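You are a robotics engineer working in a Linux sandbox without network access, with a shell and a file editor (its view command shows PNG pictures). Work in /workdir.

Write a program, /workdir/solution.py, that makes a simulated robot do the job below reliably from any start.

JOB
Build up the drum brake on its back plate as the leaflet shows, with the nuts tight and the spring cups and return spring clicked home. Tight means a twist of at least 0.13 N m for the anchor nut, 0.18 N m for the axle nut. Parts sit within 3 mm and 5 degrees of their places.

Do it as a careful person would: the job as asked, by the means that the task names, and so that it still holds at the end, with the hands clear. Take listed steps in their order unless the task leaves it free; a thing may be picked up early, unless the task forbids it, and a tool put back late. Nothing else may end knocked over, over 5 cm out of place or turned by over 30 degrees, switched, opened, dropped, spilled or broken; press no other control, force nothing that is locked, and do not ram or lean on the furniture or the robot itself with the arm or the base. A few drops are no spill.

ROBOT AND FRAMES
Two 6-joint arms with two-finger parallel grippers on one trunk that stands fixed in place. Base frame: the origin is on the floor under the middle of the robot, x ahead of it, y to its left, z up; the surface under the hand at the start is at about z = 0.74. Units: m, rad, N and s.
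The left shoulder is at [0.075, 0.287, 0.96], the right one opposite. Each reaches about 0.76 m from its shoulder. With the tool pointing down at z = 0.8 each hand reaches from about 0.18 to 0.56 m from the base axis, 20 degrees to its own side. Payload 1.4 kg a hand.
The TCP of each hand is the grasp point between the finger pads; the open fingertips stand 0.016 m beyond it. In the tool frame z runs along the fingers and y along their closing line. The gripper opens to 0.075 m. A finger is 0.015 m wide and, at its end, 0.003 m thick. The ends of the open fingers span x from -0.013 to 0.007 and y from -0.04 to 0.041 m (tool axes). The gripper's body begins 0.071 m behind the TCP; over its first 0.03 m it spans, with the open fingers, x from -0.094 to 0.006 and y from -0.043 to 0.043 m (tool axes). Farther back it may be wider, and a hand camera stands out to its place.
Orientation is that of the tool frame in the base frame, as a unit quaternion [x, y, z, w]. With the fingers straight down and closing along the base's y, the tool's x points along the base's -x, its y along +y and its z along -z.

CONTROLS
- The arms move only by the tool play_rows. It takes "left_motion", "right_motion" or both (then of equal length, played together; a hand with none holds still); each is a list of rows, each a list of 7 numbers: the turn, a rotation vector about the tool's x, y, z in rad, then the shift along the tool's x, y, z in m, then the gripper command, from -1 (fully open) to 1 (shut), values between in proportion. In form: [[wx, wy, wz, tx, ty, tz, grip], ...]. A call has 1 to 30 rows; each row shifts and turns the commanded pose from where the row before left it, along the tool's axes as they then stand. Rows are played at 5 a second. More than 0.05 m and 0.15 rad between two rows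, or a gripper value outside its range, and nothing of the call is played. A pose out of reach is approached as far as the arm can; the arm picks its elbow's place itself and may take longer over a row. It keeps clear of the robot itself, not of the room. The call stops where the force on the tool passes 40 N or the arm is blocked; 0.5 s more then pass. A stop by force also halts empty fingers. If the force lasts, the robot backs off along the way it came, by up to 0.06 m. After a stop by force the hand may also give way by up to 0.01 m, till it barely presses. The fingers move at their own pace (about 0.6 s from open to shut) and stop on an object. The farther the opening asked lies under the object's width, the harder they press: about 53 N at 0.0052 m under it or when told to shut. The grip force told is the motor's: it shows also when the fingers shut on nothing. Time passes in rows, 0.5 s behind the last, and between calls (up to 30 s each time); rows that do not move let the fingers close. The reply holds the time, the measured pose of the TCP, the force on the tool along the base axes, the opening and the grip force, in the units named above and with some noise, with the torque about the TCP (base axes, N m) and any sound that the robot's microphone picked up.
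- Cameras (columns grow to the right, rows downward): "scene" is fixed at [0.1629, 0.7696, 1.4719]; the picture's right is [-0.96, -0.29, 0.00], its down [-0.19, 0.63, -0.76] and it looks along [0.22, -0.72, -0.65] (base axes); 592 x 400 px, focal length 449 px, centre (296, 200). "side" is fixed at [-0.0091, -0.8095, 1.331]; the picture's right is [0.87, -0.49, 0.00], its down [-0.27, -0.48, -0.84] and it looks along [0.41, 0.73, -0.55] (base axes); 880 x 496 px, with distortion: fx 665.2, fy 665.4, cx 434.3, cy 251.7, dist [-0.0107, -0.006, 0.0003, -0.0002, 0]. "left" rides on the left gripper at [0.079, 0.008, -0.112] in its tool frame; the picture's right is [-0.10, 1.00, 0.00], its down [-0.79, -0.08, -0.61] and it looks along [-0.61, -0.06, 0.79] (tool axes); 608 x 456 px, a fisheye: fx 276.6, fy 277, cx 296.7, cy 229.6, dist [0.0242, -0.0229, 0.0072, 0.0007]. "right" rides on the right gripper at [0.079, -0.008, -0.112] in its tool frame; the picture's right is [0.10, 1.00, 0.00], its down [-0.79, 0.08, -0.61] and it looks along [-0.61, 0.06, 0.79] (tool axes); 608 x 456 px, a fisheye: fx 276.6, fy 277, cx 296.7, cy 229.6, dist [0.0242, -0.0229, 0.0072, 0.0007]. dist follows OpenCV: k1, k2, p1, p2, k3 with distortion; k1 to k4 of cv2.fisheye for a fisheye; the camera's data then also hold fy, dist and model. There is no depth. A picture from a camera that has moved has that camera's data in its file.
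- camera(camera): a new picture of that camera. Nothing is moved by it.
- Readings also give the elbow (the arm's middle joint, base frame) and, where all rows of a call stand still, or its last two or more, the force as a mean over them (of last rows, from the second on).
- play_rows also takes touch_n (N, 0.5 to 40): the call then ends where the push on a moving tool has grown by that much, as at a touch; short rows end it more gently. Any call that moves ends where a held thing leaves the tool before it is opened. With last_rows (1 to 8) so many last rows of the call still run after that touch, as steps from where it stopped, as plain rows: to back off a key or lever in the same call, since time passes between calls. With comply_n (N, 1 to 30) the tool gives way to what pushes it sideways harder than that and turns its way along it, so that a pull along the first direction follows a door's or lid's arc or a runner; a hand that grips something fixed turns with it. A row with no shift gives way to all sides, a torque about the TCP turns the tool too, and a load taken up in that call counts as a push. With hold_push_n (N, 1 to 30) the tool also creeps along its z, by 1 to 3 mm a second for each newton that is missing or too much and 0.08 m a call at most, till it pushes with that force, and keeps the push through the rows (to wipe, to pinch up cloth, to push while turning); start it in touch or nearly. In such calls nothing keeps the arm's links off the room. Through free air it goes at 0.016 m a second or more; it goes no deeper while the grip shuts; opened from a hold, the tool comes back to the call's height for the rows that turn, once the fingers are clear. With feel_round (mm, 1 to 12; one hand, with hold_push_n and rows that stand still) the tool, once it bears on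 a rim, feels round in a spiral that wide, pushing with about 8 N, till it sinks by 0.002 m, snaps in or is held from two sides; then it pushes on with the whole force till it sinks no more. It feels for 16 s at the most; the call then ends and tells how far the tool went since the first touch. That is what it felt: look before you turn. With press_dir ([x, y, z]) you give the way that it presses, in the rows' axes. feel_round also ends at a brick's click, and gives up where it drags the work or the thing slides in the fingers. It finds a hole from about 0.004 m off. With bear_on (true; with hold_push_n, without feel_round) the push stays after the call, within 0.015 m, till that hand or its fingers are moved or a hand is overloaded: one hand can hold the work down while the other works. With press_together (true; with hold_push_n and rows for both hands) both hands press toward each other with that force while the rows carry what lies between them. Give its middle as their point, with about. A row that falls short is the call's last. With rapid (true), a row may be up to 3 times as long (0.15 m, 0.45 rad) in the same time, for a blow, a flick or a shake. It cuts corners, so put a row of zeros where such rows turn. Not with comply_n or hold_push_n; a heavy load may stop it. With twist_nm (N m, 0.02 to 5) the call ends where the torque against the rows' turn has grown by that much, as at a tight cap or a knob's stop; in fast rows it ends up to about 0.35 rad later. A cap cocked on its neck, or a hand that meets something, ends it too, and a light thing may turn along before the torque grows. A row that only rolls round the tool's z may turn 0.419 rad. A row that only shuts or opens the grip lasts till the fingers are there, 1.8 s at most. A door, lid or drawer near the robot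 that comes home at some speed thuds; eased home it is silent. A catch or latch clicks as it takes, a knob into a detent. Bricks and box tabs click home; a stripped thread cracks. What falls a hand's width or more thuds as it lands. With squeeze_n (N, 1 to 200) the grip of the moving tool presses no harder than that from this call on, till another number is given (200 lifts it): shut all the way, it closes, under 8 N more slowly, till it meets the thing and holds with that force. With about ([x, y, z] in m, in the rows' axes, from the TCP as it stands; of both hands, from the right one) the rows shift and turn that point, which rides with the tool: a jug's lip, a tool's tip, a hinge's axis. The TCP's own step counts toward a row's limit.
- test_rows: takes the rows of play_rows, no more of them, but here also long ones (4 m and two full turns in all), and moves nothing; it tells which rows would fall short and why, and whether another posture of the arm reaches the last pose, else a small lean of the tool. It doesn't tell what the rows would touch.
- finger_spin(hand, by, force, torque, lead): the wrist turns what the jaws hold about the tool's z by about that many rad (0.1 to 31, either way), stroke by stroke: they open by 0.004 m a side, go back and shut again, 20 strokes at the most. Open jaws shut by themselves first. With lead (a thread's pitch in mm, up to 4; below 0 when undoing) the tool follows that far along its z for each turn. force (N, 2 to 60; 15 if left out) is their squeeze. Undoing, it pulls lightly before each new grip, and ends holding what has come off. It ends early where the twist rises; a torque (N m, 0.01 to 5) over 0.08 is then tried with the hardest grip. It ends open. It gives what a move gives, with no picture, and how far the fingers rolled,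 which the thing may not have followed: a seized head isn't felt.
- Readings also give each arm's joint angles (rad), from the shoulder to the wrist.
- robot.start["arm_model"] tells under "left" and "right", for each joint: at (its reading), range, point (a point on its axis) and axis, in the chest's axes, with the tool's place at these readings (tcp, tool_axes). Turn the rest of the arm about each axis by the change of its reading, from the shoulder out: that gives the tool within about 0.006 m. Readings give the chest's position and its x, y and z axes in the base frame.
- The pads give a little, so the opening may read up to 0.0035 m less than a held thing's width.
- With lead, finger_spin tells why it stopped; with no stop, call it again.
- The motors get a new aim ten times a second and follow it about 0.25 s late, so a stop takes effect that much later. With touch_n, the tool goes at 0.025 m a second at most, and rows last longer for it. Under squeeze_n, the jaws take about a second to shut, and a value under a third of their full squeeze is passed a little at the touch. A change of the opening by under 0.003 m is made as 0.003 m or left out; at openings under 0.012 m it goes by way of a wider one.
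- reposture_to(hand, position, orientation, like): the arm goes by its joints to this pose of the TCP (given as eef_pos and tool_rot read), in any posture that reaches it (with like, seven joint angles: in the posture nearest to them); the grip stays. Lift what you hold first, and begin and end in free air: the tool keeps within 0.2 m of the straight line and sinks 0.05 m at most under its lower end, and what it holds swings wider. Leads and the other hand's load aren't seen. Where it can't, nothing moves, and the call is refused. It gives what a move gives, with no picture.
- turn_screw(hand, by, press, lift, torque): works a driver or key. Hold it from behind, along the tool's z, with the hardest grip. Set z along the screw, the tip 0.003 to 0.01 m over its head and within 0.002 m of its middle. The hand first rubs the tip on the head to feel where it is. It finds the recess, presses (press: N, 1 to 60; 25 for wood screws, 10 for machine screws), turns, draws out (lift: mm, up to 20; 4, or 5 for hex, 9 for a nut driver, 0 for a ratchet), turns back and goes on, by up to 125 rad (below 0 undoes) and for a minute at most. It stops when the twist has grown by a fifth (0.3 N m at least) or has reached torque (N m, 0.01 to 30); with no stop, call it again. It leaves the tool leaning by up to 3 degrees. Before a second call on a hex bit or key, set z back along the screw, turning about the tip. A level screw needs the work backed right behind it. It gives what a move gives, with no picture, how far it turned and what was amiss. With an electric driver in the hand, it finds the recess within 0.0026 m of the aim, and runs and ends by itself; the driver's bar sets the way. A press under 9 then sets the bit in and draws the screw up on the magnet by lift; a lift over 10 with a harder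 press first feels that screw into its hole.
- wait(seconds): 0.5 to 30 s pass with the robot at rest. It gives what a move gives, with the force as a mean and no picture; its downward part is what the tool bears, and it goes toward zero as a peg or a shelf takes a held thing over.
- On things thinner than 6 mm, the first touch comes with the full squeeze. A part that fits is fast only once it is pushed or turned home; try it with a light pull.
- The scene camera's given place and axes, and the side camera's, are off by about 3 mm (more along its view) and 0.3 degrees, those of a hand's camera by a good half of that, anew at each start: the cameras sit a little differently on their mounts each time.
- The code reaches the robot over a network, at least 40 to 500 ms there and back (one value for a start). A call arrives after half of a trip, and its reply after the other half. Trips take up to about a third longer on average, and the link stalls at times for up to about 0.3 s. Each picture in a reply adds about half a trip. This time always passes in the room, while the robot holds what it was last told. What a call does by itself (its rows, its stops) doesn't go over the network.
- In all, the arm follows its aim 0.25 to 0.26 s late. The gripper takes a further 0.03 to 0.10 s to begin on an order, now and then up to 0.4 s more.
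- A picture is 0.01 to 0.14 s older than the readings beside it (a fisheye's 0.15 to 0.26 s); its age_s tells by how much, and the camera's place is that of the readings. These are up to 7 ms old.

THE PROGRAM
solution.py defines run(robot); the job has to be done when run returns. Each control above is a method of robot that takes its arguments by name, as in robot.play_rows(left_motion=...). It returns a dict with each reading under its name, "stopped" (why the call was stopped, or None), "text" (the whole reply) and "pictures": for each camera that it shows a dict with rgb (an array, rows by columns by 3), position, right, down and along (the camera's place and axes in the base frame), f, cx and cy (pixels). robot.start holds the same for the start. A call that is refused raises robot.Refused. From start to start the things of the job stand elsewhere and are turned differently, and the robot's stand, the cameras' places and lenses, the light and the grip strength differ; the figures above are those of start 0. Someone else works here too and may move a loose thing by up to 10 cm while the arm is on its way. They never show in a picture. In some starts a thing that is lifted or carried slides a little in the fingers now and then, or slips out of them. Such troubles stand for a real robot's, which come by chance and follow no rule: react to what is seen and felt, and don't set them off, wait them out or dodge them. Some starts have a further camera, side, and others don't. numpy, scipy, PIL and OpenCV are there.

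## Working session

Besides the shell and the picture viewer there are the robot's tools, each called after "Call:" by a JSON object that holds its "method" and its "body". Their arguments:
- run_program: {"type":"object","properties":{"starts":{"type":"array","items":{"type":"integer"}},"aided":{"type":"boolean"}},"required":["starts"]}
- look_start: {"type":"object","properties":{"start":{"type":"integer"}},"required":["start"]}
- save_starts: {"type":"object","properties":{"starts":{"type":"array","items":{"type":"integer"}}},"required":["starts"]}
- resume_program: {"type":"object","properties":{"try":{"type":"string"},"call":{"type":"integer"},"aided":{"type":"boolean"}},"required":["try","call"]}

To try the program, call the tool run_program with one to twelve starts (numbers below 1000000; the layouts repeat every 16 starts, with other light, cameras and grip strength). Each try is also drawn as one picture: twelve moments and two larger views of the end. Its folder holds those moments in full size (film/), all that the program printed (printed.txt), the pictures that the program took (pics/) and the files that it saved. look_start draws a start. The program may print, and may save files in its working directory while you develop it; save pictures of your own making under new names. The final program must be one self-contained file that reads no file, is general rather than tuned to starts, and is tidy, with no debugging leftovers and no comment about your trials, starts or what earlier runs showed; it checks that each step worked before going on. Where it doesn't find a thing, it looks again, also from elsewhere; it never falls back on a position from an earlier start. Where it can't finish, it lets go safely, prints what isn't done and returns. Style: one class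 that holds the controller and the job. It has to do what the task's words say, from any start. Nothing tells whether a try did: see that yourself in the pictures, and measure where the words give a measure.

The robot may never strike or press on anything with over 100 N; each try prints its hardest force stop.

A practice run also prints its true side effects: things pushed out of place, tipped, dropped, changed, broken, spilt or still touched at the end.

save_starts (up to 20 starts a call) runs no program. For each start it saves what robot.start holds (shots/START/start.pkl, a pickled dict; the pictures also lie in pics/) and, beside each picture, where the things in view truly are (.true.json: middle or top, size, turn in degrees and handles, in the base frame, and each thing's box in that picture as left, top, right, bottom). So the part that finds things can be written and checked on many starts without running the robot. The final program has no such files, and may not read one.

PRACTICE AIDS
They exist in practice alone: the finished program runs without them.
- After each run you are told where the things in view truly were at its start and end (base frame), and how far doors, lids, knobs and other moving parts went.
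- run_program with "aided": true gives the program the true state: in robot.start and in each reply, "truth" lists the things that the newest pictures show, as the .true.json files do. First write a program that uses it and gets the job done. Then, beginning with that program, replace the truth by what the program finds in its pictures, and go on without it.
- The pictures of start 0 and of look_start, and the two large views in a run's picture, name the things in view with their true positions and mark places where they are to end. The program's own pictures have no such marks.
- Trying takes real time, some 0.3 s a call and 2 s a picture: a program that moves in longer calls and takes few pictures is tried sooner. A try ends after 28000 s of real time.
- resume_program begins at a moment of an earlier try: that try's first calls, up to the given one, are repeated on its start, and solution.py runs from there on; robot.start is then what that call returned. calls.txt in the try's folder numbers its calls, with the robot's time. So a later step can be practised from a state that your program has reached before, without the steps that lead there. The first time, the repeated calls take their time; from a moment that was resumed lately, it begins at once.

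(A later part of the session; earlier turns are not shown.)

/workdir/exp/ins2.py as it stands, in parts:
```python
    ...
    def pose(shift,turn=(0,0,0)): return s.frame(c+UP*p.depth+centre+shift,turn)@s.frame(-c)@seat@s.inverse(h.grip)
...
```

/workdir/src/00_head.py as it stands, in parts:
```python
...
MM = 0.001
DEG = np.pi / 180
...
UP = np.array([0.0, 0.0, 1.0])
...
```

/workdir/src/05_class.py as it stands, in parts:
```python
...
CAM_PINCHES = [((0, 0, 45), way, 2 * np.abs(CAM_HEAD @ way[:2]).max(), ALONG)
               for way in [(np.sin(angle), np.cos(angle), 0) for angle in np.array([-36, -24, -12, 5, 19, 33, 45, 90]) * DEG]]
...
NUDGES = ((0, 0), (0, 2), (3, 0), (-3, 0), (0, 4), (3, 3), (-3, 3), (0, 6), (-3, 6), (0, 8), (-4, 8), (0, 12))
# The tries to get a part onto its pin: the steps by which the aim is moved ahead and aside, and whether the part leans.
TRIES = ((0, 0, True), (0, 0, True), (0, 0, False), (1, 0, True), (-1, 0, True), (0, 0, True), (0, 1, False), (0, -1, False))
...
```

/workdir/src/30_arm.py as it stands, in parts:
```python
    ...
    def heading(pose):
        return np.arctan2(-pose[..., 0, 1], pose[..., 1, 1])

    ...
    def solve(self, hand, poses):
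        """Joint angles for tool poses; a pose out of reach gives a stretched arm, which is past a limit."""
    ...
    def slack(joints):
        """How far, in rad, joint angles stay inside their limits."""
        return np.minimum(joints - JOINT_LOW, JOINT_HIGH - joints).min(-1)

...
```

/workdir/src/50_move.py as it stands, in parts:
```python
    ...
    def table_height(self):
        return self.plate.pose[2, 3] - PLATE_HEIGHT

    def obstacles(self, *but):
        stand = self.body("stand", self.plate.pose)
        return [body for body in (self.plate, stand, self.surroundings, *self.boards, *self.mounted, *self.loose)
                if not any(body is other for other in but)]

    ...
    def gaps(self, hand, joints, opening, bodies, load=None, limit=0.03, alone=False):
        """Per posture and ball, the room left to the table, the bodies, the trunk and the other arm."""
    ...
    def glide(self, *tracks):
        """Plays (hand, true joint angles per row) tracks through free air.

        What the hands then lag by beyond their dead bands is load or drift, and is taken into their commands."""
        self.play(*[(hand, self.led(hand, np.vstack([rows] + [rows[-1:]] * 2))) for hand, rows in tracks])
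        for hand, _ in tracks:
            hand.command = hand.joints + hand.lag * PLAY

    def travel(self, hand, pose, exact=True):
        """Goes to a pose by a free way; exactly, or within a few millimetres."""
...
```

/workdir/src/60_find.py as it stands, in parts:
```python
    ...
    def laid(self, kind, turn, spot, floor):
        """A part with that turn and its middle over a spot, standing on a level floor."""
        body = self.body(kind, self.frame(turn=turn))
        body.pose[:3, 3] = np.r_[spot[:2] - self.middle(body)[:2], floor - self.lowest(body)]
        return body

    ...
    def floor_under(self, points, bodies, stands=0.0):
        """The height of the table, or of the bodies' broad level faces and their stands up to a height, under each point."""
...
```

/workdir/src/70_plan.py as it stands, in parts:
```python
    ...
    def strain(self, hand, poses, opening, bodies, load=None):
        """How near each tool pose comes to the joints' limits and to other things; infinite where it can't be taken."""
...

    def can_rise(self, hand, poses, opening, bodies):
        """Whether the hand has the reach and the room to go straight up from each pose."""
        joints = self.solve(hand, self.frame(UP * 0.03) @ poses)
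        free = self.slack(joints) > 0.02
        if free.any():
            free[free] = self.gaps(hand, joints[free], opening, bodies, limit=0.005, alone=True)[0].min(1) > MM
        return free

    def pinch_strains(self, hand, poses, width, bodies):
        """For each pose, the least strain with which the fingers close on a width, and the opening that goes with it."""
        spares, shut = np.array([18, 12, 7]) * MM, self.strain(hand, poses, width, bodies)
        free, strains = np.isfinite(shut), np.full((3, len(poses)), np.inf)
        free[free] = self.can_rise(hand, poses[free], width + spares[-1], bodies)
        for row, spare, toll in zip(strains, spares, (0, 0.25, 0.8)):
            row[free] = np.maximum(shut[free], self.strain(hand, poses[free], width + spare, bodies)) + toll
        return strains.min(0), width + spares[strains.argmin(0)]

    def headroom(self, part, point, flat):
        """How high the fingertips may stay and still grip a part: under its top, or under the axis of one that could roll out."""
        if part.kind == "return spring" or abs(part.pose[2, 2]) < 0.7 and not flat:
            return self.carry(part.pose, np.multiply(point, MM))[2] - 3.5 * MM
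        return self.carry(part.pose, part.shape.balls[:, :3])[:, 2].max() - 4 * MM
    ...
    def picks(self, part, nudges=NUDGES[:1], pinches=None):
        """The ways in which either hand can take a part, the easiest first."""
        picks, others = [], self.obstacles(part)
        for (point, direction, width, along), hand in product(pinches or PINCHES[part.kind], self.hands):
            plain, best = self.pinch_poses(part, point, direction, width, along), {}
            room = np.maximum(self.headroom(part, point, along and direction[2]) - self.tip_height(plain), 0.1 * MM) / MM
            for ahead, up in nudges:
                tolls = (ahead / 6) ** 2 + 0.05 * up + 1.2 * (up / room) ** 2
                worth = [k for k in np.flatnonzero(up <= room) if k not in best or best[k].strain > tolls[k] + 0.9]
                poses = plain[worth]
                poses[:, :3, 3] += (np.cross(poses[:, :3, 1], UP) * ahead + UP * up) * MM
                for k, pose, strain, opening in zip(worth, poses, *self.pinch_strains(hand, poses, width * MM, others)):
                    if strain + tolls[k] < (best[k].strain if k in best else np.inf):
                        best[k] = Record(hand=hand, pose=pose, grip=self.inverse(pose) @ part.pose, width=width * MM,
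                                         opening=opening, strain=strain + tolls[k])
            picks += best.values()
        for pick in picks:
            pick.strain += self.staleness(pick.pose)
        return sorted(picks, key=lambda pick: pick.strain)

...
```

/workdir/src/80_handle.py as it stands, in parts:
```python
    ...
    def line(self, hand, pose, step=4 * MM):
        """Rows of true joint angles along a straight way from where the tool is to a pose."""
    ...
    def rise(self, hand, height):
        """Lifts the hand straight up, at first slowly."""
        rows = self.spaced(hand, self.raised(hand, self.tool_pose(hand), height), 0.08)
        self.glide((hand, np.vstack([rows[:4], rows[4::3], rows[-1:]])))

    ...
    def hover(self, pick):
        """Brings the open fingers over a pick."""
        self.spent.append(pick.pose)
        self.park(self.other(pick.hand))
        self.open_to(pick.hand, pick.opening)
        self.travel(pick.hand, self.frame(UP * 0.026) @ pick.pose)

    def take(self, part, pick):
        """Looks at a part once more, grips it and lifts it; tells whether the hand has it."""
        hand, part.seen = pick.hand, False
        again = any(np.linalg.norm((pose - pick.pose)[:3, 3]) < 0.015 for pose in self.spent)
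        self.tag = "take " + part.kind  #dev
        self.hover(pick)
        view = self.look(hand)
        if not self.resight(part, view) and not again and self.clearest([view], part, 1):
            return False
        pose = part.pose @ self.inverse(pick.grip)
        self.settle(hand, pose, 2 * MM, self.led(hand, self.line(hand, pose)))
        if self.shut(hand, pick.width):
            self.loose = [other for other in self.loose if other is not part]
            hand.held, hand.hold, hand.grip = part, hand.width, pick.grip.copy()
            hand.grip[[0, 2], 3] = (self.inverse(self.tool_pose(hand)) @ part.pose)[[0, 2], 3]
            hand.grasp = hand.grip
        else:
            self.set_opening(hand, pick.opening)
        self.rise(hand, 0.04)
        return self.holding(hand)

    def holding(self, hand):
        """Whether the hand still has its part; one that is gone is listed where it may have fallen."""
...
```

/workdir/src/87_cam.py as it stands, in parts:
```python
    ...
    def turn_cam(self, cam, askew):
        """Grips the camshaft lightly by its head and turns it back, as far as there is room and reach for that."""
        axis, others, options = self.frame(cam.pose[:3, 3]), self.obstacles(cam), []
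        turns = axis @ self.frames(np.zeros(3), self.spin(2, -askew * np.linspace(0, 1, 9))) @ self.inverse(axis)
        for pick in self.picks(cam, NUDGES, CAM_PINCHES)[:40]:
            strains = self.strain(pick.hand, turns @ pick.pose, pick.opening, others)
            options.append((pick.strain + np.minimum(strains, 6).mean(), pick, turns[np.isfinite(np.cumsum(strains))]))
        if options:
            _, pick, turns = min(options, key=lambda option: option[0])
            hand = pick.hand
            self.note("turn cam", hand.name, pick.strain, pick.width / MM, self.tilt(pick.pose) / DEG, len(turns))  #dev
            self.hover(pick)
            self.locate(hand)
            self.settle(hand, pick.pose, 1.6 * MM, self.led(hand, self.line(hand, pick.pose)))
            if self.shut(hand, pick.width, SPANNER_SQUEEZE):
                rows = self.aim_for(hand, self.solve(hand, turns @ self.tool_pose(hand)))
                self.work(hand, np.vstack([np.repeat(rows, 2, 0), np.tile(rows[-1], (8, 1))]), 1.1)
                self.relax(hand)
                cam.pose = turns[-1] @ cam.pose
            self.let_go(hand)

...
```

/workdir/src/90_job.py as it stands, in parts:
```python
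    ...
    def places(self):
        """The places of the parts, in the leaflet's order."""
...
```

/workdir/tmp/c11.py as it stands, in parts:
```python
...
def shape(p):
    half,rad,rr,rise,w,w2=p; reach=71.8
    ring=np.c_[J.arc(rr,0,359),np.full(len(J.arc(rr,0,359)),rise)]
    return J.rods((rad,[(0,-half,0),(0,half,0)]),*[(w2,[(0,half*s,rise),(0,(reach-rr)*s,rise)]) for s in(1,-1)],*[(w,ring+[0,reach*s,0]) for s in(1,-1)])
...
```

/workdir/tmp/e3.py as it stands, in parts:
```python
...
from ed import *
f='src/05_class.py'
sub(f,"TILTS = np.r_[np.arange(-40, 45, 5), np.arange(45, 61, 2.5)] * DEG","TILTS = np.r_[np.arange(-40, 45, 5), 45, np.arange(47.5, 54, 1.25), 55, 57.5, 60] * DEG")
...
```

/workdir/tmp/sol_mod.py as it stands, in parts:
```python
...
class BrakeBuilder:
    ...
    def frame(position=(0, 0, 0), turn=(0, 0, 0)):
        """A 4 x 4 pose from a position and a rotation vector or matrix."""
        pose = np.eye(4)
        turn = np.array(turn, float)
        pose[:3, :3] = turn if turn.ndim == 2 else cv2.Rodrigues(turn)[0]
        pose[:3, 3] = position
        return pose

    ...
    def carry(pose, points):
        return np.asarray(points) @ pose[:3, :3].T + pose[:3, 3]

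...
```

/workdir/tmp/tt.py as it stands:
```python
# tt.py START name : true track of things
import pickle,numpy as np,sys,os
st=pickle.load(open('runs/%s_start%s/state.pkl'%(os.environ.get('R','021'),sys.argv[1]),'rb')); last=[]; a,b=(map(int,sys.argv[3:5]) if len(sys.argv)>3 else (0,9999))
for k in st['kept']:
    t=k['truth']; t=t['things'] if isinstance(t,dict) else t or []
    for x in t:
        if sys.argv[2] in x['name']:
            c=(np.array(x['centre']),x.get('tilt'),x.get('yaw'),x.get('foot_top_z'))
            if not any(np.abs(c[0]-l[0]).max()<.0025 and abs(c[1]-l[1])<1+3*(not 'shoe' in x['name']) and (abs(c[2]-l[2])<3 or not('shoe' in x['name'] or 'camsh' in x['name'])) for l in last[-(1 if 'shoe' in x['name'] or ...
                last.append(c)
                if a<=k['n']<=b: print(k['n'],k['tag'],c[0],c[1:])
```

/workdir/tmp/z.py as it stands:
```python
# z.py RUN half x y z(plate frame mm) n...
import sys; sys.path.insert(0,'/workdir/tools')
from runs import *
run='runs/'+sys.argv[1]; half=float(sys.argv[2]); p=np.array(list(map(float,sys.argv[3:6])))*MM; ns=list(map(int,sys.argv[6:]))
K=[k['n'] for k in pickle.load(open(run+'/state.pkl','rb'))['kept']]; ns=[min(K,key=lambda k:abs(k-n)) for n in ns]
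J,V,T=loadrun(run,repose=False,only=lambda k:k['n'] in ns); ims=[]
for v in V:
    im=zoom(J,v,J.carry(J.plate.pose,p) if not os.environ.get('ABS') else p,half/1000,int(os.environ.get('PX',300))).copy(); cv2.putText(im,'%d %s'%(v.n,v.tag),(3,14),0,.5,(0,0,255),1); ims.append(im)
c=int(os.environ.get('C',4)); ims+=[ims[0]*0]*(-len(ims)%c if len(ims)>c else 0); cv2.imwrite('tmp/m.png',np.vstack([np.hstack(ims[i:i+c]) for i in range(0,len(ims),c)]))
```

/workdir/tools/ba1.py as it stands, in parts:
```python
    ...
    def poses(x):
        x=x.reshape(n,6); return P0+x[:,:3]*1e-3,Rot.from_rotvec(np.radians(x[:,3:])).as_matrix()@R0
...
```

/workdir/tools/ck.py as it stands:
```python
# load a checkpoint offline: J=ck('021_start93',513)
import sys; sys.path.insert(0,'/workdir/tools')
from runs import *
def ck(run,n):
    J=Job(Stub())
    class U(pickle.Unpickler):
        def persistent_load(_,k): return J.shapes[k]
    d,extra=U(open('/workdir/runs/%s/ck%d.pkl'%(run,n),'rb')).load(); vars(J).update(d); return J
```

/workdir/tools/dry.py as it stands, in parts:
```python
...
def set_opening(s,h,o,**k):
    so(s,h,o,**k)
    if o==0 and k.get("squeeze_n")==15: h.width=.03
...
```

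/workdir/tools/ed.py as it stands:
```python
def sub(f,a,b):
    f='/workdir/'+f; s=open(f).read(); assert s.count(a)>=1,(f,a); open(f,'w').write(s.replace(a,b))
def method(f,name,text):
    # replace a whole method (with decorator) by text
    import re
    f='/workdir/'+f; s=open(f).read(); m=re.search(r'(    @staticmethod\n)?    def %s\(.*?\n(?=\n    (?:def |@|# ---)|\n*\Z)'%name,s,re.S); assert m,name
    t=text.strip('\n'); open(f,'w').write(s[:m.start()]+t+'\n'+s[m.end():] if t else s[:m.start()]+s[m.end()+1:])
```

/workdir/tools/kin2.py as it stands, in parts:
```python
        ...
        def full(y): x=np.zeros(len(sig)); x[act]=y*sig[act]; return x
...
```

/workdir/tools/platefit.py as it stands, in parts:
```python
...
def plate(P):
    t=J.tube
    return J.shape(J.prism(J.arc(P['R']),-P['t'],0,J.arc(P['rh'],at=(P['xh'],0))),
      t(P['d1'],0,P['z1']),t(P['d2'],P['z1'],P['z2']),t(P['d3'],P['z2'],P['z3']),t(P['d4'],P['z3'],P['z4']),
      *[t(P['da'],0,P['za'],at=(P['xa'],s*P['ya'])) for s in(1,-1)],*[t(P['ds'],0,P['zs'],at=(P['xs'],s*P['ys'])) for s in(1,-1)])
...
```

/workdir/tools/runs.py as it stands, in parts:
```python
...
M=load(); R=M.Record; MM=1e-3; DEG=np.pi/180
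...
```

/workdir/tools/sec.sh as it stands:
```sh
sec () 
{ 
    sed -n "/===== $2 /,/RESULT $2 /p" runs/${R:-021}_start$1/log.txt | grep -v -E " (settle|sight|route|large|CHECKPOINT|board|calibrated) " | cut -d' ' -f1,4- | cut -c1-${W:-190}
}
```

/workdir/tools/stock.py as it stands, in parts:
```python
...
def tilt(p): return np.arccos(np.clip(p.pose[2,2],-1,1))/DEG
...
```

```bash
cd /workdir; export OMP_NUM_THREADS=1 OPENBLAS_NUM_THREADS=1; python tmp/tt.py 87 "spring cup" | head -20; grep -E "stock cup|inspected cup" runs/021_start87/log.txt | head -5 | cut -c1-150; sed -n 20,36p src/15_shapes.py | cut -c1-200; ABS=1 PX=400 C=3 python tmp/z.py 021_start87 110 446 -185 746 1022 1024
```

```text
4 survey [0.324 0.208 0.744] (0, 158.0, [0.74, 0.749])
4 survey [ 0.4   -0.223  0.744] (0, 82.0, [0.74, 0.749])
988 inspect cup [ 0.446 -0.185  0.744] (0, 73.0, [0.74, 0.749])
1003 mount cup [0.326 0.207 0.785] (1, 158.0, [0.78, 0.789])
1007 mount cup [0.512 0.012 0.856] (1, 139.0, [0.852, 0.861])
1010 mount cup [0.51  0.013 0.839] (2, 140.0, [0.834, 0.844])
1010 mount cup [ 0.446 -0.185  0.744] (0, 73.0, [0.74, 0.749])
1019 check cup [0.512 0.012 0.828] (0, 139.0, [0.823, 0.832])
52 116 533 stock cup [0.3248 0.2078 0.7458] 1.21e-06 {'cup': 0.56, 'roller': 0.37, 'anchor nut': 0.39}
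52 116 533 stock cup [0.401 -0.224 0.7459] 1.21e-06 {'cup': 0.64, 'roller': 0.38, 'anchor nut': 0.38}
977 2814 4442 inspected cup [0.4005 -0.2243 0.7458] 0 0.625 cup/0:0.62 cup/180:0.46 cup/180:0.46
990 2851 4467 stock cup [0.4458 -0.1857 0.7452] 0 {'anchor nut': 0.32, 'cup': 0.46}
995 2867 4477 inspected cup [0.3235 0.2087 0.7445] 1.21e-06 0.621 cup/0:0.62 cup/180:0.45 cup/180:0.45
    def return_spring_shape(self):
        """The coil along y, and the wires and rings that run on from its top."""
        reach, ring = SPRING_POST[1], np.c_[self.arc(5.4, 0, 359), np.full(len(self.arc(5.4, 0, 359)), RING_RISE)]
        wires = [[(0, COIL_END * side, RING_RISE), (0, (reach - 5.4) * side, RING_RISE)] for side in SIDES]
        rings = [ring + [0, reach * side, 0] for side in SIDES]
        return self.rods((COIL_RADIUS, [(0, -COIL_END, 0), (0, COIL_END, 0)]), *[(RING_WIRE, line) for line in wires + rings])

    def make_shapes(self):
        """The things of the job, in mm, each as it stands when mounted."""
        tube, prism, shape, arc, box = self.tube, self.prism, self.shape, self.arc, self.box
        anchors, steadies = ([np.multiply(pin, (1, side)) for side in SIDES] for pin in (ANCHOR_PIN, STEADY_PIN))
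        slab = prism(box(-165, 165, -120, 120), -12, 0)
        return {
            "plate": shape(prism(arc(122), -4, 0, arc(10, at=CAM_HOLE)), tube(60, 0, 4.2), tube(33.3, 4.2, 26),
                           tube(20, 26, 74), tube(16, 74, 96), *[tube(10, 0, 20, at=pin) for pin in anchors],
                           *[tube(9.5, 20, 36, at=pin) for pin in anchors], *[tube(6, 0, 40, at=pin) for pin in steadies]),
            "stand": shape(prism(box(-95, 95, -95, 95), -50, -4)),
```

View /workdir/tmp/m.png

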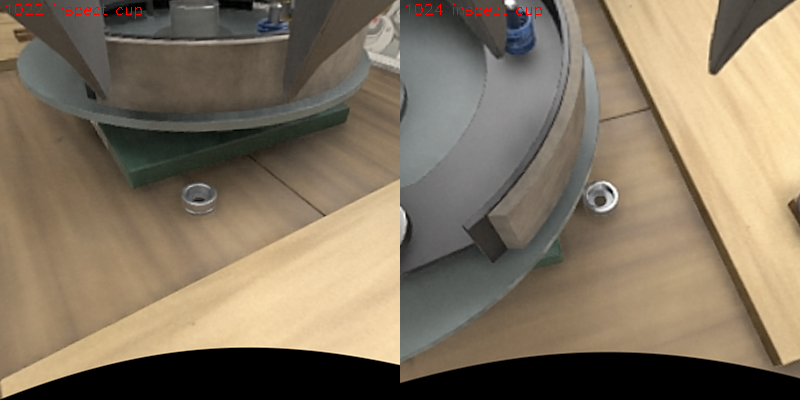

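```bash
cd /workdir; export OMP_NUM_THREADS=1 OPENBLAS_NUM_THREADS=1; cat > tmp/e4.py <<'E'
import sys; sys.path.insert(0,'/workdir/tools')
from ed import *
f='src/70_plan.py'
method(f,'can_rise','''
    @staticmethod
    def lifted(poses, up, back=0.0):
        """The tool poses moved up, and back against their heading."""
        moved = poses.copy()
        moved[..., :3, 3] += UP * up + np.cross(UP, poses[..., :3, 1]) * back
        return moved

    def can_rise(self, hand, poses, opening, bodies, back=0.0):
        """Whether the hand has the reach and the room to go up from each pose: straight, or at first slanting back."""
        free = np.ones(len(poses), bool)
        for up, share in ((0.013, 0.5), (0.026, 1), (0.05, 1), (0.075, 1)) if back else ((0.03, 0),):
            joints = self.solve(hand, self.lifted(poses, up, back * share))
            free &= self.slack(joints) > 0.02
            if free.any():
                free[free] = self.gaps(hand, joints[free], opening, bodies, limit=0.005, alone=True)[0].min(1) > MM
        return free
''')
method(f,'pinch_strains','''
    def pinch_strains(self, hand, poses, width, bodies):
        """For each pose, the least strain with which the fingers close on a width, and the opening and slant that go with it."""
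        spares, shut = np.array([18, 12, 7]) * MM, self.strain(hand, poses, width, bodies)
        backs, strains = np.full(len(poses), np.inf), np.full((3, len(poses)), np.inf)
        for back in (0, 0.02, 0.04):
            unsure = np.flatnonzero(np.isfinite(shut) & np.isinf(backs))
            backs[unsure[self.can_rise(hand, poses[unsure], width + spares[-1], bodies, back)]] = back
        free = np.isfinite(backs)
        for row, spare, toll in zip(strains, spares, (0, 0.25, 0.8)):
            row[free] = np.maximum(shut[free], self.strain(hand, poses[free], width + spare, bodies)) + toll + 30 * backs[free]
        return strains.min(0), width + spares[strains.argmin(0)], backs
''')
sub(f,"for k, pose, strain, opening in zip(worth","for k, pose, strain, opening, back in zip(worth")
sub(f,"opening=opening, strain=strain + tolls[k])","opening=opening, back=back, strain=strain + tolls[k])")
f='src/80_handle.py'
sub(f,"self.travel(pick.hand, self.frame(UP * 0.026) @ pick.pose)","self.travel(pick.hand, self.lifted(pick.pose, 0.026, pick.back))")
sub(f,'''            self.set_opening(hand, pick.opening)
        self.rise(hand, 0.04)
''','''            self.set_opening(hand, pick.opening)
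        if pick.back:
            self.glide((hand, self.line(hand, self.lifted(pose, 0.026, pick.back))))
        self.rise(hand, 0.04)
''')
sub('src/87_cam.py',"for pick in self.picks(cam, NUDGES, CAM_PINCHES)[:40]:","for pick in [pick for pick in self.picks(cam, NUDGES, CAM_PINCHES) if not pick.back][:40]:")
E
python tmp/e4.py; cat > tmp/q2.py <<'E'
import sys; sys.path.insert(0,'/workdir/tools')
from ck import *
import time
J=ck('021_start87',1019); P=list(J.places())[14]; J.spent=[]; c=J.plate.pose[:3,3]; print(c)
J.loose=[p for p in J.loose if p.kind!='cup']
def test(xy):
    part=J.laid('cup',np.eye(3),np.array(xy),J.table_height()); J.loose.append(part); K=J.picks(part,M.NUDGES); J.loose.pop(); return K
K=test([.4459,-.1851]); print([(k.hand.name,round(k.strain,2),round(J.tilt(k.pose)/DEG),round(J.heading(k.pose)/DEG),k.back,k.opening) for k in K[:4]])
for r in map(int,sys.argv[1:]):
    out=[]
    for a in (180,195,210,225,240,255,270,285,300,315):
        xy=c[:2]+r*MM*np.array([np.cos(a*DEG),np.sin(a*DEG)])
        if np.abs(xy-c[:2]).max()<.107: out.append('     -      '); continue
        K=test(xy); K0=[k for k in K if not k.back]; out.append('%4.1f/%4.1f t%2.0f'%(K0[0].strain if K0 else 99,K[0].strain if K else 99,J.tilt(K[0].pose)/DEG if K else 0))
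    print(r,' | '.join(out),flush=True)
E
time (python tmp/q2.py 110 130 & python tmp/q2.py 120 140; wait)
```

```text
[ 0.508 -0.076  0.791]
[('right', np.float64(1.48), 45, 60, np.float64(0.02), np.float64(0.0368)), ('right', np.float64(1.5), 40, 60, np.float64(0.02), np.float64(0.0368)), ('right', np.float64(1.62), 45, 75, np.float64(0.02), np.float64(0.0368)), ('right', np.float64(1.66), 48, 60, np.float64(0.02), np.float64(0.0368))]
110 99.0/99.0 t 0 |      -       |      -       |      -       |      -       |      -       | 99.0/99.0 t 0 |      -       |      -       |      -      
[ 0.508 -0.076  0.791]
[('right', np.float64(1.48), 45, 60, np.float64(0.02), np.float64(0.0368)), ('right', np.float64(1.5), 40, 60, np.float64(0.02), np.float64(0.0368)), ('right', np.float64(1.62), 45, 75, np.float64(0.02), np.float64(0.0368)), ('right', np.float64(1.66), 48, 60, np.float64(0.02), np.float64(0.0368))]
120 99.0/ 1.3 t51 | 99.0/ 1.4 t51 |      -       |      -       |      -       | 99.0/ 1.9 t48 | 99.0/ 1.9 t48 | 99.0/99.0 t 0 |      -       |      -      
130  0.7/ 0.7 t45 |  0.7/ 0.7 t45 |  0.9/ 0.9 t45 |      -       |  0.7/ 0.7 t40 |  0.7/ 0.7 t-20 |  0.6/ 0.6 t-5 |  0.6/ 0.6 t-5 |  1.1/ 1.1 t-30 |      -      
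140  0.5/ 0.5 t25 |  0.6/ 0.6 t30 |  0.6/ 0.6 t35 |      -       |  0.6/ 0.6 t30 |  0.6/ 0.6 t30 |  0.6/ 0.6 t-0 |  0.6/ 0.6 t-0 |  0.6/ 0.6 t-5 |      -      
real	0m26.110s
user	0m47.017s
sys	0m1.906s
```

```bash
cd /workdir; export OMP_NUM_THREADS=1 OPENBLAS_NUM_THREADS=1; cat > tmp/e5.py <<'E'
import sys; sys.path.insert(0,'/workdir/tools')
from ed import *
f='src/70_plan.py'
sub(f,"def pinch_strains(self, hand, poses, width, bodies):","def pinch_strains(self, hand, poses, width, bodies, slants):")
sub(f,"for back in (0, 0.02, 0.04):","for back in slants:")
sub(f,"*self.pinch_strains(hand, poses, width * MM, others)):","*self.pinch_strains(hand, poses, width * MM, others, slants)):")
sub(f,'''        picks, others = [], self.obstacles(part)
''','''        picks, others, points = [], self.obstacles(part), self.carry(part.pose, part.shape.balls[:, :3])
        slants = SLANTS[1:] if self.floor_under(points, [self.plate]).max() > points[:, 2].max() else SLANTS
''')
sub('src/05_class.py',"# The tries to get","# How far back the hand may slant on its first way up from a pinch, as from under the plate's rim.\nSLANTS = (0, 0.02, 0.04)\n# The tries to get")
E
python tmp/e5.py; cat tools/plans.py | head -40; . tools/sec.sh; W=150 sec 94 15 | grep -v -E "located|held spring|offset|TRUE" | head -150
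```

```text
import sys; sys.path.insert(0,'/workdir/tools')
from stock import *
import time
def withtrue(s):
    run=[r for r in RUNS if r.endswith('start'+str(s))][0]; J,V,T=get(run,only=lambda k:False)
    for kind,pose,odds in pickle.load(open('tmp/pipe/%s.true'%run,'rb')): b=J.body(kind,pose@J.likenesses(kind)[-1] if pose[2,2]<-.9 and M.KINDS[kind].reversible else pose); b.odds=odds; b.seen=True; J.loose.append(b)
    for b in J.loose:
        if b.kind=='return spring' and int(s)%16 in (4,7,8,13): b.pose=J.boards[0].pose@J.frame(np.add(M.SPRING_BLOCKS,(0,0,-4.35))*1e-3)
    for h in J.hands: h.joints=J.solve(h,J.stance(h,*M.PARKED))
    return J
if __name__=='__main__':
  only=os.environ.get('ONLY')
  for s in sys.argv[1:]:
    J=withtrue(s); out=[]; t0=time.time()
    for p in J.places():
        part=max([b for b in J.loose if b.kind==p.kind],key=lambda b:.2*abs(b.pose[2,2])-.3*np.linalg.norm(J.middle(b)-p.pose[:3,3]))
        if not only or any(o in p.kind for o in only.split(',')):
            pick,stage=J.best_plan(part,p); n=1
            near=min(J.hands,key=lambda h:np.linalg.norm(h.shoulder-J.middle(part)))
            if not pick: out.append('%s(t%.0f) NONE[%d]'%(p.kind,tilt(part),len(J.picks(part,M.NUDGES))))
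            elif stage is not None or J.least>1.6 or pick.hand is not near and J.tilt(pick.pose)>40*DEG or only: out.append('%s(t%.0f) %s%s t%.0f s%.1f/%.1f%s'%(p.kind,tilt(part),pick.hand.name[0],'' if pick.hand is near else 'X',J.tilt(pick.pose)/DEG,pick.strain,J.least,'' if stage is None else ' via%d'%n))
        J.loose=[b for b in J.loose if b is not part]; J.mounted.append(J.body(p.kind,p.pose))
    print('L%d'%(int(s)%16),J.plate.pose[:2,3].round(2),'%.0fs'%(time.time()-t0),'; '.join(out),flush=True)
1143 ===== 15 return spring
1148 spring [-15.16 -8.49 -0.54 2.94 -2.08 -2.03 0.69 -3.27 -8.80 -13.53 -15.77 -20.09 -15.67 -17.90 -17.26]
1148 inspected return spring [0.3829 0.351 0.7485] 69.5 0.531 
1148 plan return spring ('left', 0.53, 10) True
1151 resight return spring 0.531 [1.54 1.16 0.29]
1154 shut left 12.8 11.8 53.7
1169 spring [1.44 -4.06 -12.24 -15.16 -14.93 -16.09 -14.18 -11.31 -4.40 -1.12 -4.12 -9.72 -10.51 -9.05 -2.07]
1169 inspected return spring [0.4126 0.2092 0.7675] 1.3 0.515 
1169 plan return spring ('right', 0.57, 50) False
1174 resight return spring 0.52 [-3.89 4.84 -0.71]
1178 shut right 12.8 12.2 53.9
1187 touched [-4.77 0.25 -0.54] [1.00 0.00 0.00]
1188 swept [3.19 -2.80 -1.91]
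1189 press 7 [3.08 -3.57 4.18] False
1190 press 20 [3.65 -2.66 4.25] False
1191 press 24 [4.05 -2.47 4.21] False
1192 stopped stopped in row 11 (right hand): the arm was blocked; the commanded pose is now the measured one
1192 press 28 [3.68 -3.14 2.31] False
1193 press 3 [4.42 -2.31 4.72] False
1200 touched [2.17 -0.79 -3.04] [-1.00 -0.00 -0.00]
1201 swept [2.31 -0.86 -2.97]
1202 press 7 [2.53 -1.19 4.90] False
1203 press 20 [3.34 -0.85 5.51] False
1204 press 24 [3.82 -0.10 5.28] False
1205 stopped stopped in row 11 (right hand): the arm was blocked; the commanded pose is now the measured one
1205 press 28 [3.73 -0.75 3.12] False
1206 press 3 [4.58 -0.76 5.49] False
1213 pecked [-3.23 -1.27 -2.48]
1214 press 7 [-3.37 -2.10 5.03] False
1215 press 20 [-2.56 -2.13 5.73] False
1216 press 24 [-1.63 -1.53 5.45] False
1217 stopped stopped in row 11 (right hand): the arm was blocked; the commanded pose is now the measured one
1217 press 28 [-1.56 -2.65 3.24] False
1218 press 3 [-0.44 -2.60 5.58] False
1225 touched [3.12 -2.50 -3.23] [-1.00 -0.00 -0.00]
1226 swept [3.84 -2.28 -3.17]
1227 press 7 [3.49 2.32 4.47] False
1228 press 20 [4.04 3.34 4.90] False
1229 press 24 [4.86 2.88 5.10] False
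1230 stopped stopped in row 11 (right hand): the arm was blocked; the commanded pose is now the measured one
1230 press 28 [4.99 1.63 2.46] False
1231 press 3 [5.74 2.25 4.91] False
1232 PUT False
1246 spring [-3.55 -9.28 -11.87 -11.57 -13.02 -14.09 -18.37 -13.75 -7.80 -4.73 -1.81 -1.61 -2.18 -1.18 2.81]
1246 inspected return spring [0.4047 -0.1608 0.7484] 24.8 0.525 
1246 plan return spring ('right', 0.68, 40) False
1249 resight return spring 0.512 [1.39 3.74 -0.59]
1253 shut right 12.8 11.8 53.8
1263 touched [2.28 0.68 -0.61] [-1.00 -0.00 -0.00]
1264 swept [-2.10 0.66 -5.85]
1265 press 7 [-2.44 0.09 2.49] False
1266 press 20 [-2.14 1.38 2.93] False
1267 press 24 [-1.80 1.46 2.49] False
1268 stopped stopped in row 12 (right hand): the arm was blocked; the commanded pose is now the measured one
1268 press 28 [-1.84 -0.00 0.04] False
1269 press 3 [-0.71 -0.14 1.88] False
1275 touched [-7.18 -2.59 2.25] [1.00 0.00 0.00]
1276 swept [-2.76 -0.19 -3.93]
1277 press 7 [-3.82 -1.75 4.48] False
1278 press 20 [-3.50 -1.08 4.77] False
1279 press 24 [-3.46 -1.02 4.79] False
1280 stopped stopped in row 12 (right hand): the arm was blocked; the commanded pose is now the measured one
1280 press 28 [-5.13 -2.31 2.10] False
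1281 press 3 [-2.87 -0.74 5.46] False
1288 pecked [-2.63 -0.75 -4.28]
1289 press 7 [-2.69 -1.44 3.54] False
1290 press 20 [-2.43 -1.44 4.28] False
1291 press 24 [-2.75 -0.16 4.20] False
1292 stopped stopped in row 11 (right hand): the arm was blocked; the commanded pose is now the measured one
1292 press 28 [-2.59 -1.59 2.65] False
1293 press 3 [-1.93 -1.75 3.96] False
1299 touched [-5.17 -1.80 2.91] [1.00 0.00 0.00]
1300 swept [-4.39 -1.38 -4.69]
1301 press 7 [-4.83 1.21 3.46] False
1302 press 20 [-4.31 1.31 4.00] False
1303 press 24 [-4.47 1.69 4.07] False
1304 stopped stopped in row 12 (right hand): the arm was blocked (hand on something outside); the commanded pose is now the measured one
1304 press 28 [-4.39 1.46 2.52] False
1305 press 3 [-3.33 0.49 4.09] False
1306 PUT False
1322 spring [-1.54 -9.18 -29.23 -43.31 -26.12 -24.99 -21.56 -16.81 -10.17 -4.80 -1.17 -2.73 -3.76 -1.74 3.10]
1322 inspected return spring [0.4067 -0.1563 0.7485] 25.1 0.531 
1322 plan return spring ('right', 0.65, -5) False
1325 resight return spring 0.529 [-0.121 -0.6489 0.6304]
1328 shut right 12.8 11.8 53.8
1338 touched [-3.15 -0.37 0.87] [1.00 0.00 0.00]
1339 swept [1.27 -2.83 -5.10]
1340 press 7 [0.76 -3.43 3.28] False
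1341 press 20 [1.00 -2.64 3.82] False
1342 press 24 [0.84 -2.09 3.82] False
1343 stopped stopped in row 11 (right hand): the arm was blocked; the commanded pose is now the measured one
1343 press 28 [-0.70 -3.90 0.78] False
1344 press 3 [1.25 -3.37 3.29] False
1351 touched [2.18 -1.49 0.79] [-1.00 -0.00 -0.00]
1352 swept [2.88 -0.47 2.24]
1359 pecked [-1.43 -0.43 0.57]
1365 touched [3.52 -0.82 -0.76] [-1.00 -0.00 -0.00]
1366 swept [0.10 -1.46 0.55]
1370 touched [-4.55 -0.26 0.40] [1.00 0.00 0.00]
1371 swept [-0.17 -4.45 -2.15]
1372 press 7 [-1.14 -0.06 5.36] False
1373 press 20 [-0.43 -0.14 5.97] False
1374 press 24 [-0.31 0.05 5.86] False
1375 stopped stopped in row 11 (right hand): the arm was blocked; the commanded pose is now the measured one
1375 press 28 [-0.60 -0.92 4.00] False
1376 press 3 [-0.24 -0.24 5.71] False
1383 touched [0.28 -1.77 -1.74] [-1.00 -0.00 -0.00]
1384 swept [0.37 -0.34 -6.56]
1385 press 7 [-0.18 0.17 1.92] False
1386 HEARD snap
1386 press 20 [0.58 -0.43 1.32] True
1387 press 3 [1.17 -0.68 1.59] True
1387 PUT True
1390 check return spring [0.138 0.3744 0.2985 0.0849] [-0.1947 0.4896 -0.2717] [-0.02 -0.03 -1.21]
1396 cam 0.302 189 32.7 [1.30 -1.12 -0.75]
1396 turn cam right 0.823 30.7 60 6
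1405 shut right 30.7 30.4 9
1413 cam 0.316 191 31.4 [0.99 -1.10 -0.41]
1413 turn cam right 1.7 30.7 60 6
1421 shut right 30.7 28.9 12.7
1430 cam 0.223 186 32.1 [0.6456 -0.0385 0.3364]
1430 turn cam left 0.854 40.5 60 4
1441 shut left 40.5 40.3 15.8
1450 cam 0.358 183 32.5 [0.78 -1.52 -0.63]
1450 turn cam right 2.79 30.7 60 6
1457 shut right 30.7 30 13.8
1465 cam 0.272 191 31.4 [1.08 -0.80 -0.55]
1465 turn cam left 1.77 40.5 60 4
1475 shut left 40.5 40.3 13.6
1484 cam 0.316 179 33.3 [0.79 -1.13 -0.69]
1484 SQUARE False
1484 RESULT 15 return spring True 1141
```

```bash
cd /workdir; export OMP_NUM_THREADS=1 OPENBLAS_NUM_THREADS=1; python tmp/tt.py 94 "brake camshaft" 400 1500 | tail -30; python tmp/tt.py 94 "left trailer brakeshoe" 400 1500 | tail -22;  python tmp/tt.py 94 "right trailer brakeshoe" 400 1500 | tail -22; PX=420 C=3 python tmp/z.py 021_start94 105 55 0 25 1143 1184 1195 1208 1234 1260 1272 1390 1484
```

```text
400 set down camshaft [ 0.404 -0.092  0.775] (0, 90.0, [0.75, 0.8])
409 inspect camshaft [ 0.403 -0.092  0.765] (0, 90.0, [0.74, 0.79])
419 mount camshaft [ 0.396 -0.097  0.798] (2, 90.0, [0.773, 0.824])
424 mount camshaft [ 0.635 -0.074  0.842] (1, 90.0, [0.816, 0.867])
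427 mount camshaft [ 0.636 -0.074  0.83 ] (0, 90.0, [0.805, 0.855])
441 check camshaft [ 0.637 -0.075  0.8  ] (0, 92.0, [0.775, 0.825])
501 square cam [ 0.637 -0.076  0.8  ] (0, 106.0, [0.775, 0.825])
521 square cam [ 0.637 -0.074  0.8  ] (0, 95.0, [0.775, 0.825])
540 square cam [ 0.636 -0.074  0.8  ] (0, 91.0, [0.775, 0.825])
600 check roller [ 0.637 -0.074  0.8  ] (0, 86.0, [0.775, 0.825])
616 square cam [ 0.638 -0.075  0.8  ] (0, 128.0, [0.775, 0.825])
637 square cam [ 0.637 -0.075  0.8  ] (0, 114.0, [0.775, 0.825])
649 square cam [ 0.637 -0.076  0.8  ] (0, 127.0, [0.775, 0.825])
668 square cam [ 0.636 -0.075  0.8  ] (0, 117.0, [0.775, 0.825])
680 square cam [ 0.637 -0.076  0.8  ] (0, 128.0, [0.775, 0.825])
715 check link [ 0.637 -0.076  0.8  ] (0, 125.0, [0.775, 0.825])
1390 check return spring [ 0.637 -0.075  0.8  ] (0, 122.0, [0.775, 0.825])
```

View /workdir/tmp/m.png

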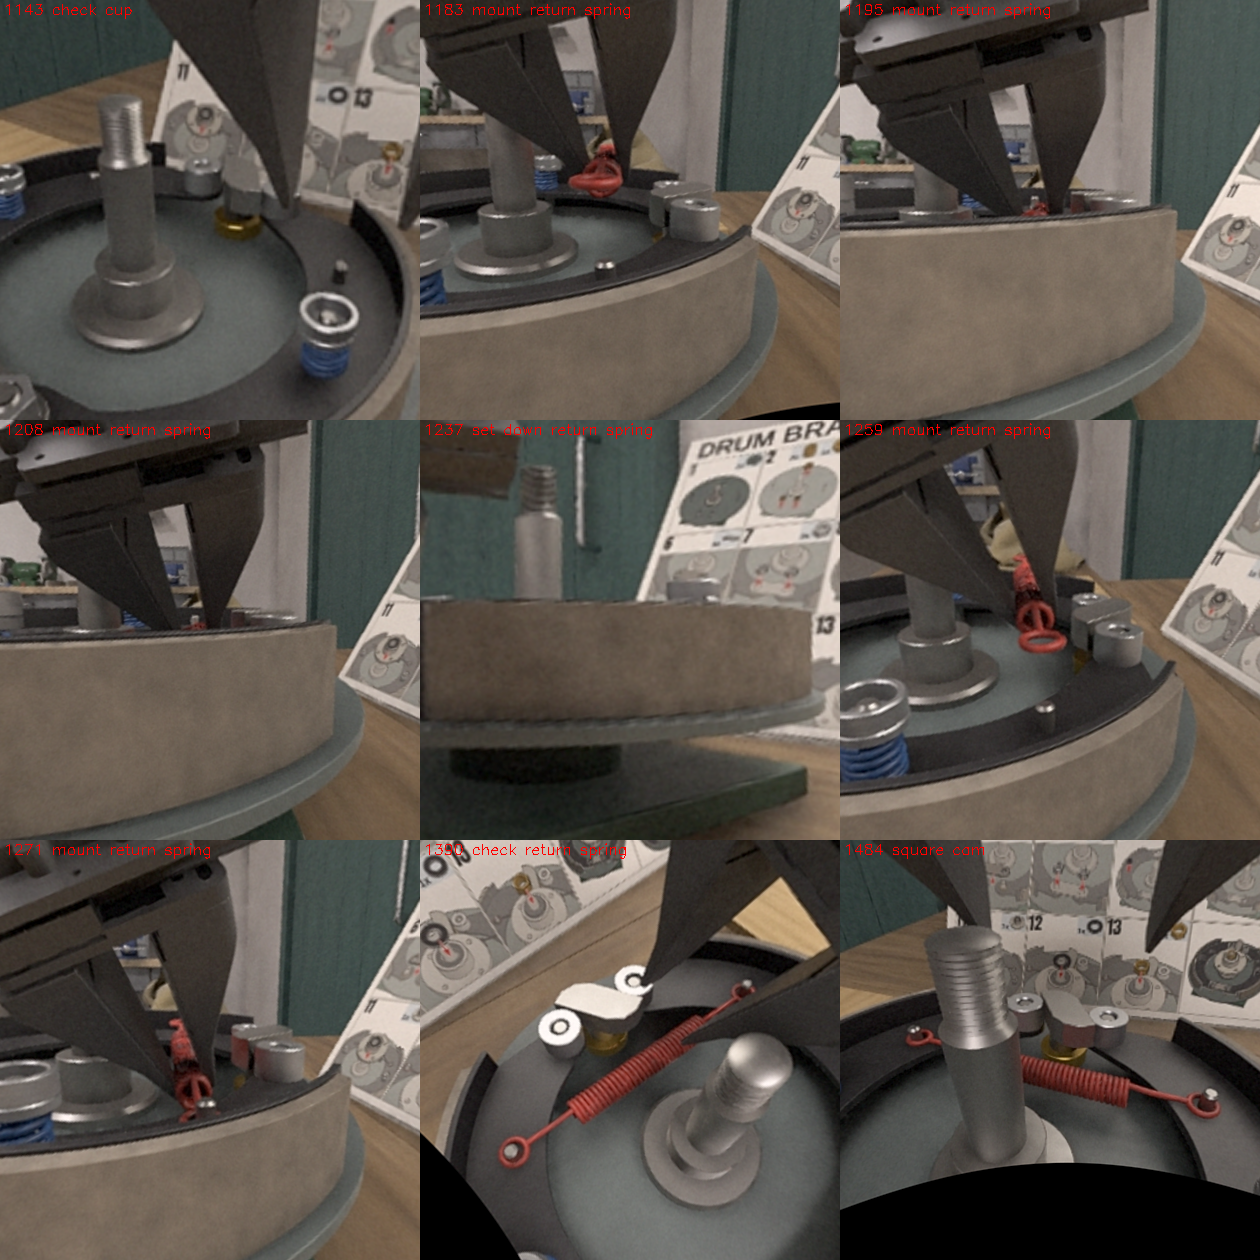

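```bash
cd /workdir; export OMP_NUM_THREADS=1 OPENBLAS_NUM_THREADS=1; awk '$1>=596 && $1<=690' runs/021_start94/log.txt | grep -v -E " (sight|route|CHECKPOINT) " | cut -d' ' -f1,4- | cut -c1-150; grep -h -E "SQUARE False" runs/021_*/log.txt -H | cut -c1-80
```

```text
596 wiggled [-0.29 -2.05 0.06] 5.18 [-0.54 1.74 0.62] [-0.684 -0.2723 -0.3142] [-1.35 0.96 -0.37] [2.57 -2.42 0.07]
596 PUT True
600 check roller [0.1494 0.0423 0.036 -0.0228 -0.0181] [-4.31 -0.74 -0.32] [-0.0255 -0.0376 0.0004]
600   TRUE cam roller [1.31 -4.05 -2.38] 0 130
600   TRUE brake camshaft [0.31 21.95 -18.38] 0 86
602 located 0.25 [-0.28 1.11 0.59]
604 located 0.263 [-0.83 1.13 0.37]
604 cam 0.367 184 -4.55 [0.0443 -0.4088 -0.2386]
604   TRUE brake camshaft [-0.91 0.99 -1.54] 0 86
604 turn cam right 0.363 37.9 52.5 9
606 settle right [0.04 0.20 0.54 -0.65 0.66 0.38] [0.28 -1.18 -5.27]
607 settle right [0.10 0.18 0.51 -0.50 0.41 0.20] [-0.62 -0.02 -4.75]
608 settle right [-0.04 -0.13 0.78 -0.64 0.01 0.15] [-0.59 -0.58 -2.39]
609 located 0.22 [-0.3967 -0.693 -0.0658]
610 settle right [-0.05 -0.22 0.07 0.36 -0.21 -0.19] [-0.97 -0.33 1.57]
612 shut right 37.9 24.7 12.1
616 located 0.21 [0.2043 0.4332 0.0749]
618 located 0.257 [-0.7615 0.9722 0.1782]
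618 cam 0.359 199 38.3 [0.5227 -0.8269 0.0192]
618   TRUE brake camshaft [0.09 -0.01 -1.54] 0 128
618 turn cam left 1.51 40.5 57.5 4
621 settle left [0.08 -0.78 1.55 -0.67 -0.04 0.74] [-3.31 -0.18 0.20]
622 settle left [0.03 -0.26 0.90 -0.35 0.11 0.31] [-1.77 0.70 -2.33]
623 settle left [0.03 0.11 0.22 -0.08 -0.06 0.24] [-1.23 -0.21 -2.59]
624 located 0.289 [3.53 0.37 0.83]
625 settle left [-0.02 0.16 0.03 0.36 -0.22 -0.09] [-1.73 0.53 -3.01]
626 settle left [0.02 0.05 -0.30 -0.21 0.03 0.03] [1.39 -1.11 2.15]
627 settle left [-0.00 -0.04 -0.49 0.35 0.10 -0.06] [1.07 -0.24 2.75]
628 settle left [-0.02 0.17 0.26 0.18 0.05 -0.09] [-1.41 1.43 -4.38]
630 shut left 40.5 40.7 11
637 located 0.219 [-0.491 -0.6955 -0.2183]
639 located 0.236 [-0.6276 0.5436 -0.1266]
639 cam 0.338 184 24.2 [0.6528 0.0543 -0.4953]
639   TRUE brake camshaft [-0.91 -0.01 -1.54] 0 114
639 turn cam right 1.73 30.7 50 6
640 settle right [0.05 -0.08 -0.78 -0.42 0.42 0.77] [4.27 0.72 5.92]
641 settle right [0.07 0.36 -0.66 0.06 0.15 0.08] [1.27 0.77 -0.07]
642 located 0.227 [-0.4355 -0.2643 0.0636]
643 settle right [-0.02 0.23 -0.39 0.12 -0.07 0.04] [0.5397 0.0245 -0.1835]
645 shut right 30.7 25.8 9.3
649 located 0.211 [-0.3131 0.5515 0.2645]
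651 located 0.21 [-0.3994 0.233 -0.1547]
651 cam 0.312 161 36.8 [0.95 -1.09 -0.69]
651   TRUE brake camshaft [-0.91 -1.01 -1.54] 0 127
651 turn cam left 2.24 40.5 57.5 4
654 settle left [0.01 -0.41 2.59 -1.26 0.06 0.49] [-4.73 2.35 -9.74]
655 settle left [0.05 -0.63 -0.04 -0.23 -0.09 0.02] [1.06 -1.78 8.50]
656 settle left [-0.04 0.41 0.42 0.33 -0.16 -0.11] [-2.88 1.87 -8.66]
657 settle left [0.04 -0.52 -0.03 -0.30 0.18 0.01] [1.73 -1.05 7.15]
658 located 0.295 [3.36 -0.26 1.14]
659 settle left [-0.01 0.28 -0.44 0.12 0.12 0.06] [1.01 0.04 -0.56]
661 shut left 40.5 40.3 11.4
668 located 0.221 [0.0397 0.2002 -0.1484]
670 located 0.219 [-0.6919 0.6712 -0.0871]
670 cam 0.406 166 26 [0.397 -0.0574 -0.7688]
670   TRUE brake camshaft [-1.91 -0.01 -1.54] 0 117
670 turn cam right 2.55 30.7 52.5 6
671 settle right [0.10 0.36 -0.03 -0.28 0.41 0.38] [0.28 0.28 -3.88]
672 settle right [0.10 0.48 -0.57 0.33 0.29 -0.13] [0.05 0.30 -2.68]
673 located 0.234 [-0.7588 0.5471 -0.1489]
674 settle right [0.06 0.28 -0.43 0.41 0.21 0.07] [-0.40 0.13 -1.26]
676 shut right 30.7 26.2 13.5
680 located 0.227 [0.11 1.04 0.16]
682 located 0.227 [0.3406 0.4902 0.3575]
682 cam 0.366 154 39.2 [0.45 -1.46 -0.79]
682   TRUE brake camshaft [-0.91 -1.01 -1.54] 0 128
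682 SQUARE False
682 RESULT 7 roller True 443
682 ===== 8 link
687 inspected link [0.4749 0.1432 0.7637] 0 0.732 link/1:0.69
687 plan link ('left', 0.18, 20) False
688 settle left [0.13 0.44 -0.04 -0.27 0.30 0.19] [-0.03 -0.18 -3.11]
689 resight link 0.668 [1.54 -0.75 -0.48]
690 settle left [-0.10 0.21 -0.65 0.42 -0.01 -0.09] [1.93 0.41 0.96]
runs/021_start84/log.txt:759 2344 3693 SQUARE False
runs/021_start88/log.txt:677 1910 3139 SQUARE False
runs/021_start94/log.txt:682 2126 3189 SQUARE False
runs/021_start94/log.txt:1484 4690 6635 SQUARE False
```

```bash
cd /workdir; for r in runs/021_start* runs/020_start*; do awk -v r=${r##*/} '/ cam 0|cam 0\./ && $4=="cam"{ if(t!=""){print r, "askew",a,"->",$7, "|",t,"shut",w; t=""}; a=$7} $4=="turn"{t=$6" s"$7" w"$8" tilt"$9" n"$10} $4=="shut"&&t!=""{w=$7} /SQUARE/{t=""}' $r/log.txt; done | cut -c1-120
```

```text
021_start82 askew 5.02 -> -0.672 | right s0.0237 w30.7 tilt20 n9 shut 30.8
021_start82 askew 2.24 -> 15.8 | right s0.18 w37.9 tilt25 n9 shut 33.4
021_start82 askew 15.8 -> -0.891 | left s0.363 w45.9 tilt30 n9 shut 45.7
021_start83 askew 2.26 -> 16.7 | right s0.0425 w37.9 tilt20 n9 shut 32.8
021_start83 askew 16.7 -> 2.21 | left s0.1 w44.9 tilt35 n9 shut 44.3
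021_start83 askew 2.21 -> 1.32 | right s0.224 w44.9 tilt-15 n9 shut 44.2
021_start84 askew 12.8 -> 34.7 | right s1.24 w30.7 tilt52.5 n4 shut 23.8
021_start88 askew -4.02 -> 10.5 | right s0.0551 w37.9 tilt25 n9 shut 33.1
021_start88 askew 9.91 -> 0.838 | right s0.148 w33.1 tilt25 n9 shut 33.1
021_start91 askew 6.42 -> -1.99 | left s0.076 w45.9 tilt30 n9 shut 45.8
021_start91 askew -2.55 -> 0.325 | left s0.0852 w45.9 tilt30 n9 shut 45.8
021_start92 askew 2.32 -> 2.55 | right s0.0289 w33.1 tilt20 n9 shut 32.6
021_start92 askew 2.55 -> -1.45 | left s0.0969 w44.9 tilt35 n9 shut 44.5
021_start92 askew -3.13 -> 12.8 | right s0.037 w37.9 tilt20 n9 shut 32.6
021_start92 askew 12.8 -> -0.355 | left s0.144 w44.9 tilt40 n9 shut 44.5
021_start92 askew 18.2 -> 0.983 | right s0.0472 w33.1 tilt20 n9 shut 33
021_start93 askew 2.92 -> 0.681 | right s0.247 w33.1 tilt47.5 n9 shut 33.1
021_start94 askew 2.49 -> 15.4 | right s0.37 w37.9 tilt57.5 n9 shut 33.1
021_start94 askew 15.4 -> 4.1 | right s1.32 w33.1 tilt55 n9 shut 33.1
021_start94 askew 4.1 -> 0.605 | left s0.415 w45.9 tilt55 n9 shut 46
021_start94 askew -4.55 -> 38.3 | right s0.363 w37.9 tilt52.5 n9 shut 24.7
021_start94 askew 38.3 -> 24.2 | left s1.51 w40.5 tilt57.5 n4 shut 40.7
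021_start94 askew 24.2 -> 36.8 | right s1.73 w30.7 tilt50 n6 shut 25.8
021_start94 askew 36.8 -> 26 | left s2.24 w40.5 tilt57.5 n4 shut 40.3
021_start94 askew 26 -> 39.2 | right s2.55 w30.7 tilt52.5 n6 shut 26.2
021_start94 askew 32.7 -> 31.4 | right s0.823 w30.7 tilt60 n6 shut 30.4
021_start94 askew 31.4 -> 32.1 | right s1.7 w30.7 tilt60 n6 shut 28.9
021_start94 askew 32.1 -> 32.5 | left s0.854 w40.5 tilt60 n4 shut 40.3
021_start94 askew 32.5 -> 31.4 | right s2.79 w30.7 tilt60 n6 shut 30
021_start94 askew 31.4 -> 33.3 | left s1.77 w40.5 tilt60 n4 shut 40.3
021_start95 askew -2.45 -> -1.44 | left s0.0232 w44.9 tilt20 n9 shut 44.5
021_start95 askew -6.63 -> -53.6 | left s0.0429 w44.9 tilt20 n9 shut 26.7
021_start95 askew -53.6 -> -34.9 | right s1.07 w44.9 tilt45 n8 shut 39.5
021_start95 askew -34.9 -> 0.488 | left s0.272 w44.9 tilt30 n9 shut 44.6
021_start95 askew 3.89 -> 1.91 | right s0.319 w33.1 tilt30 n9 shut 33.1
```

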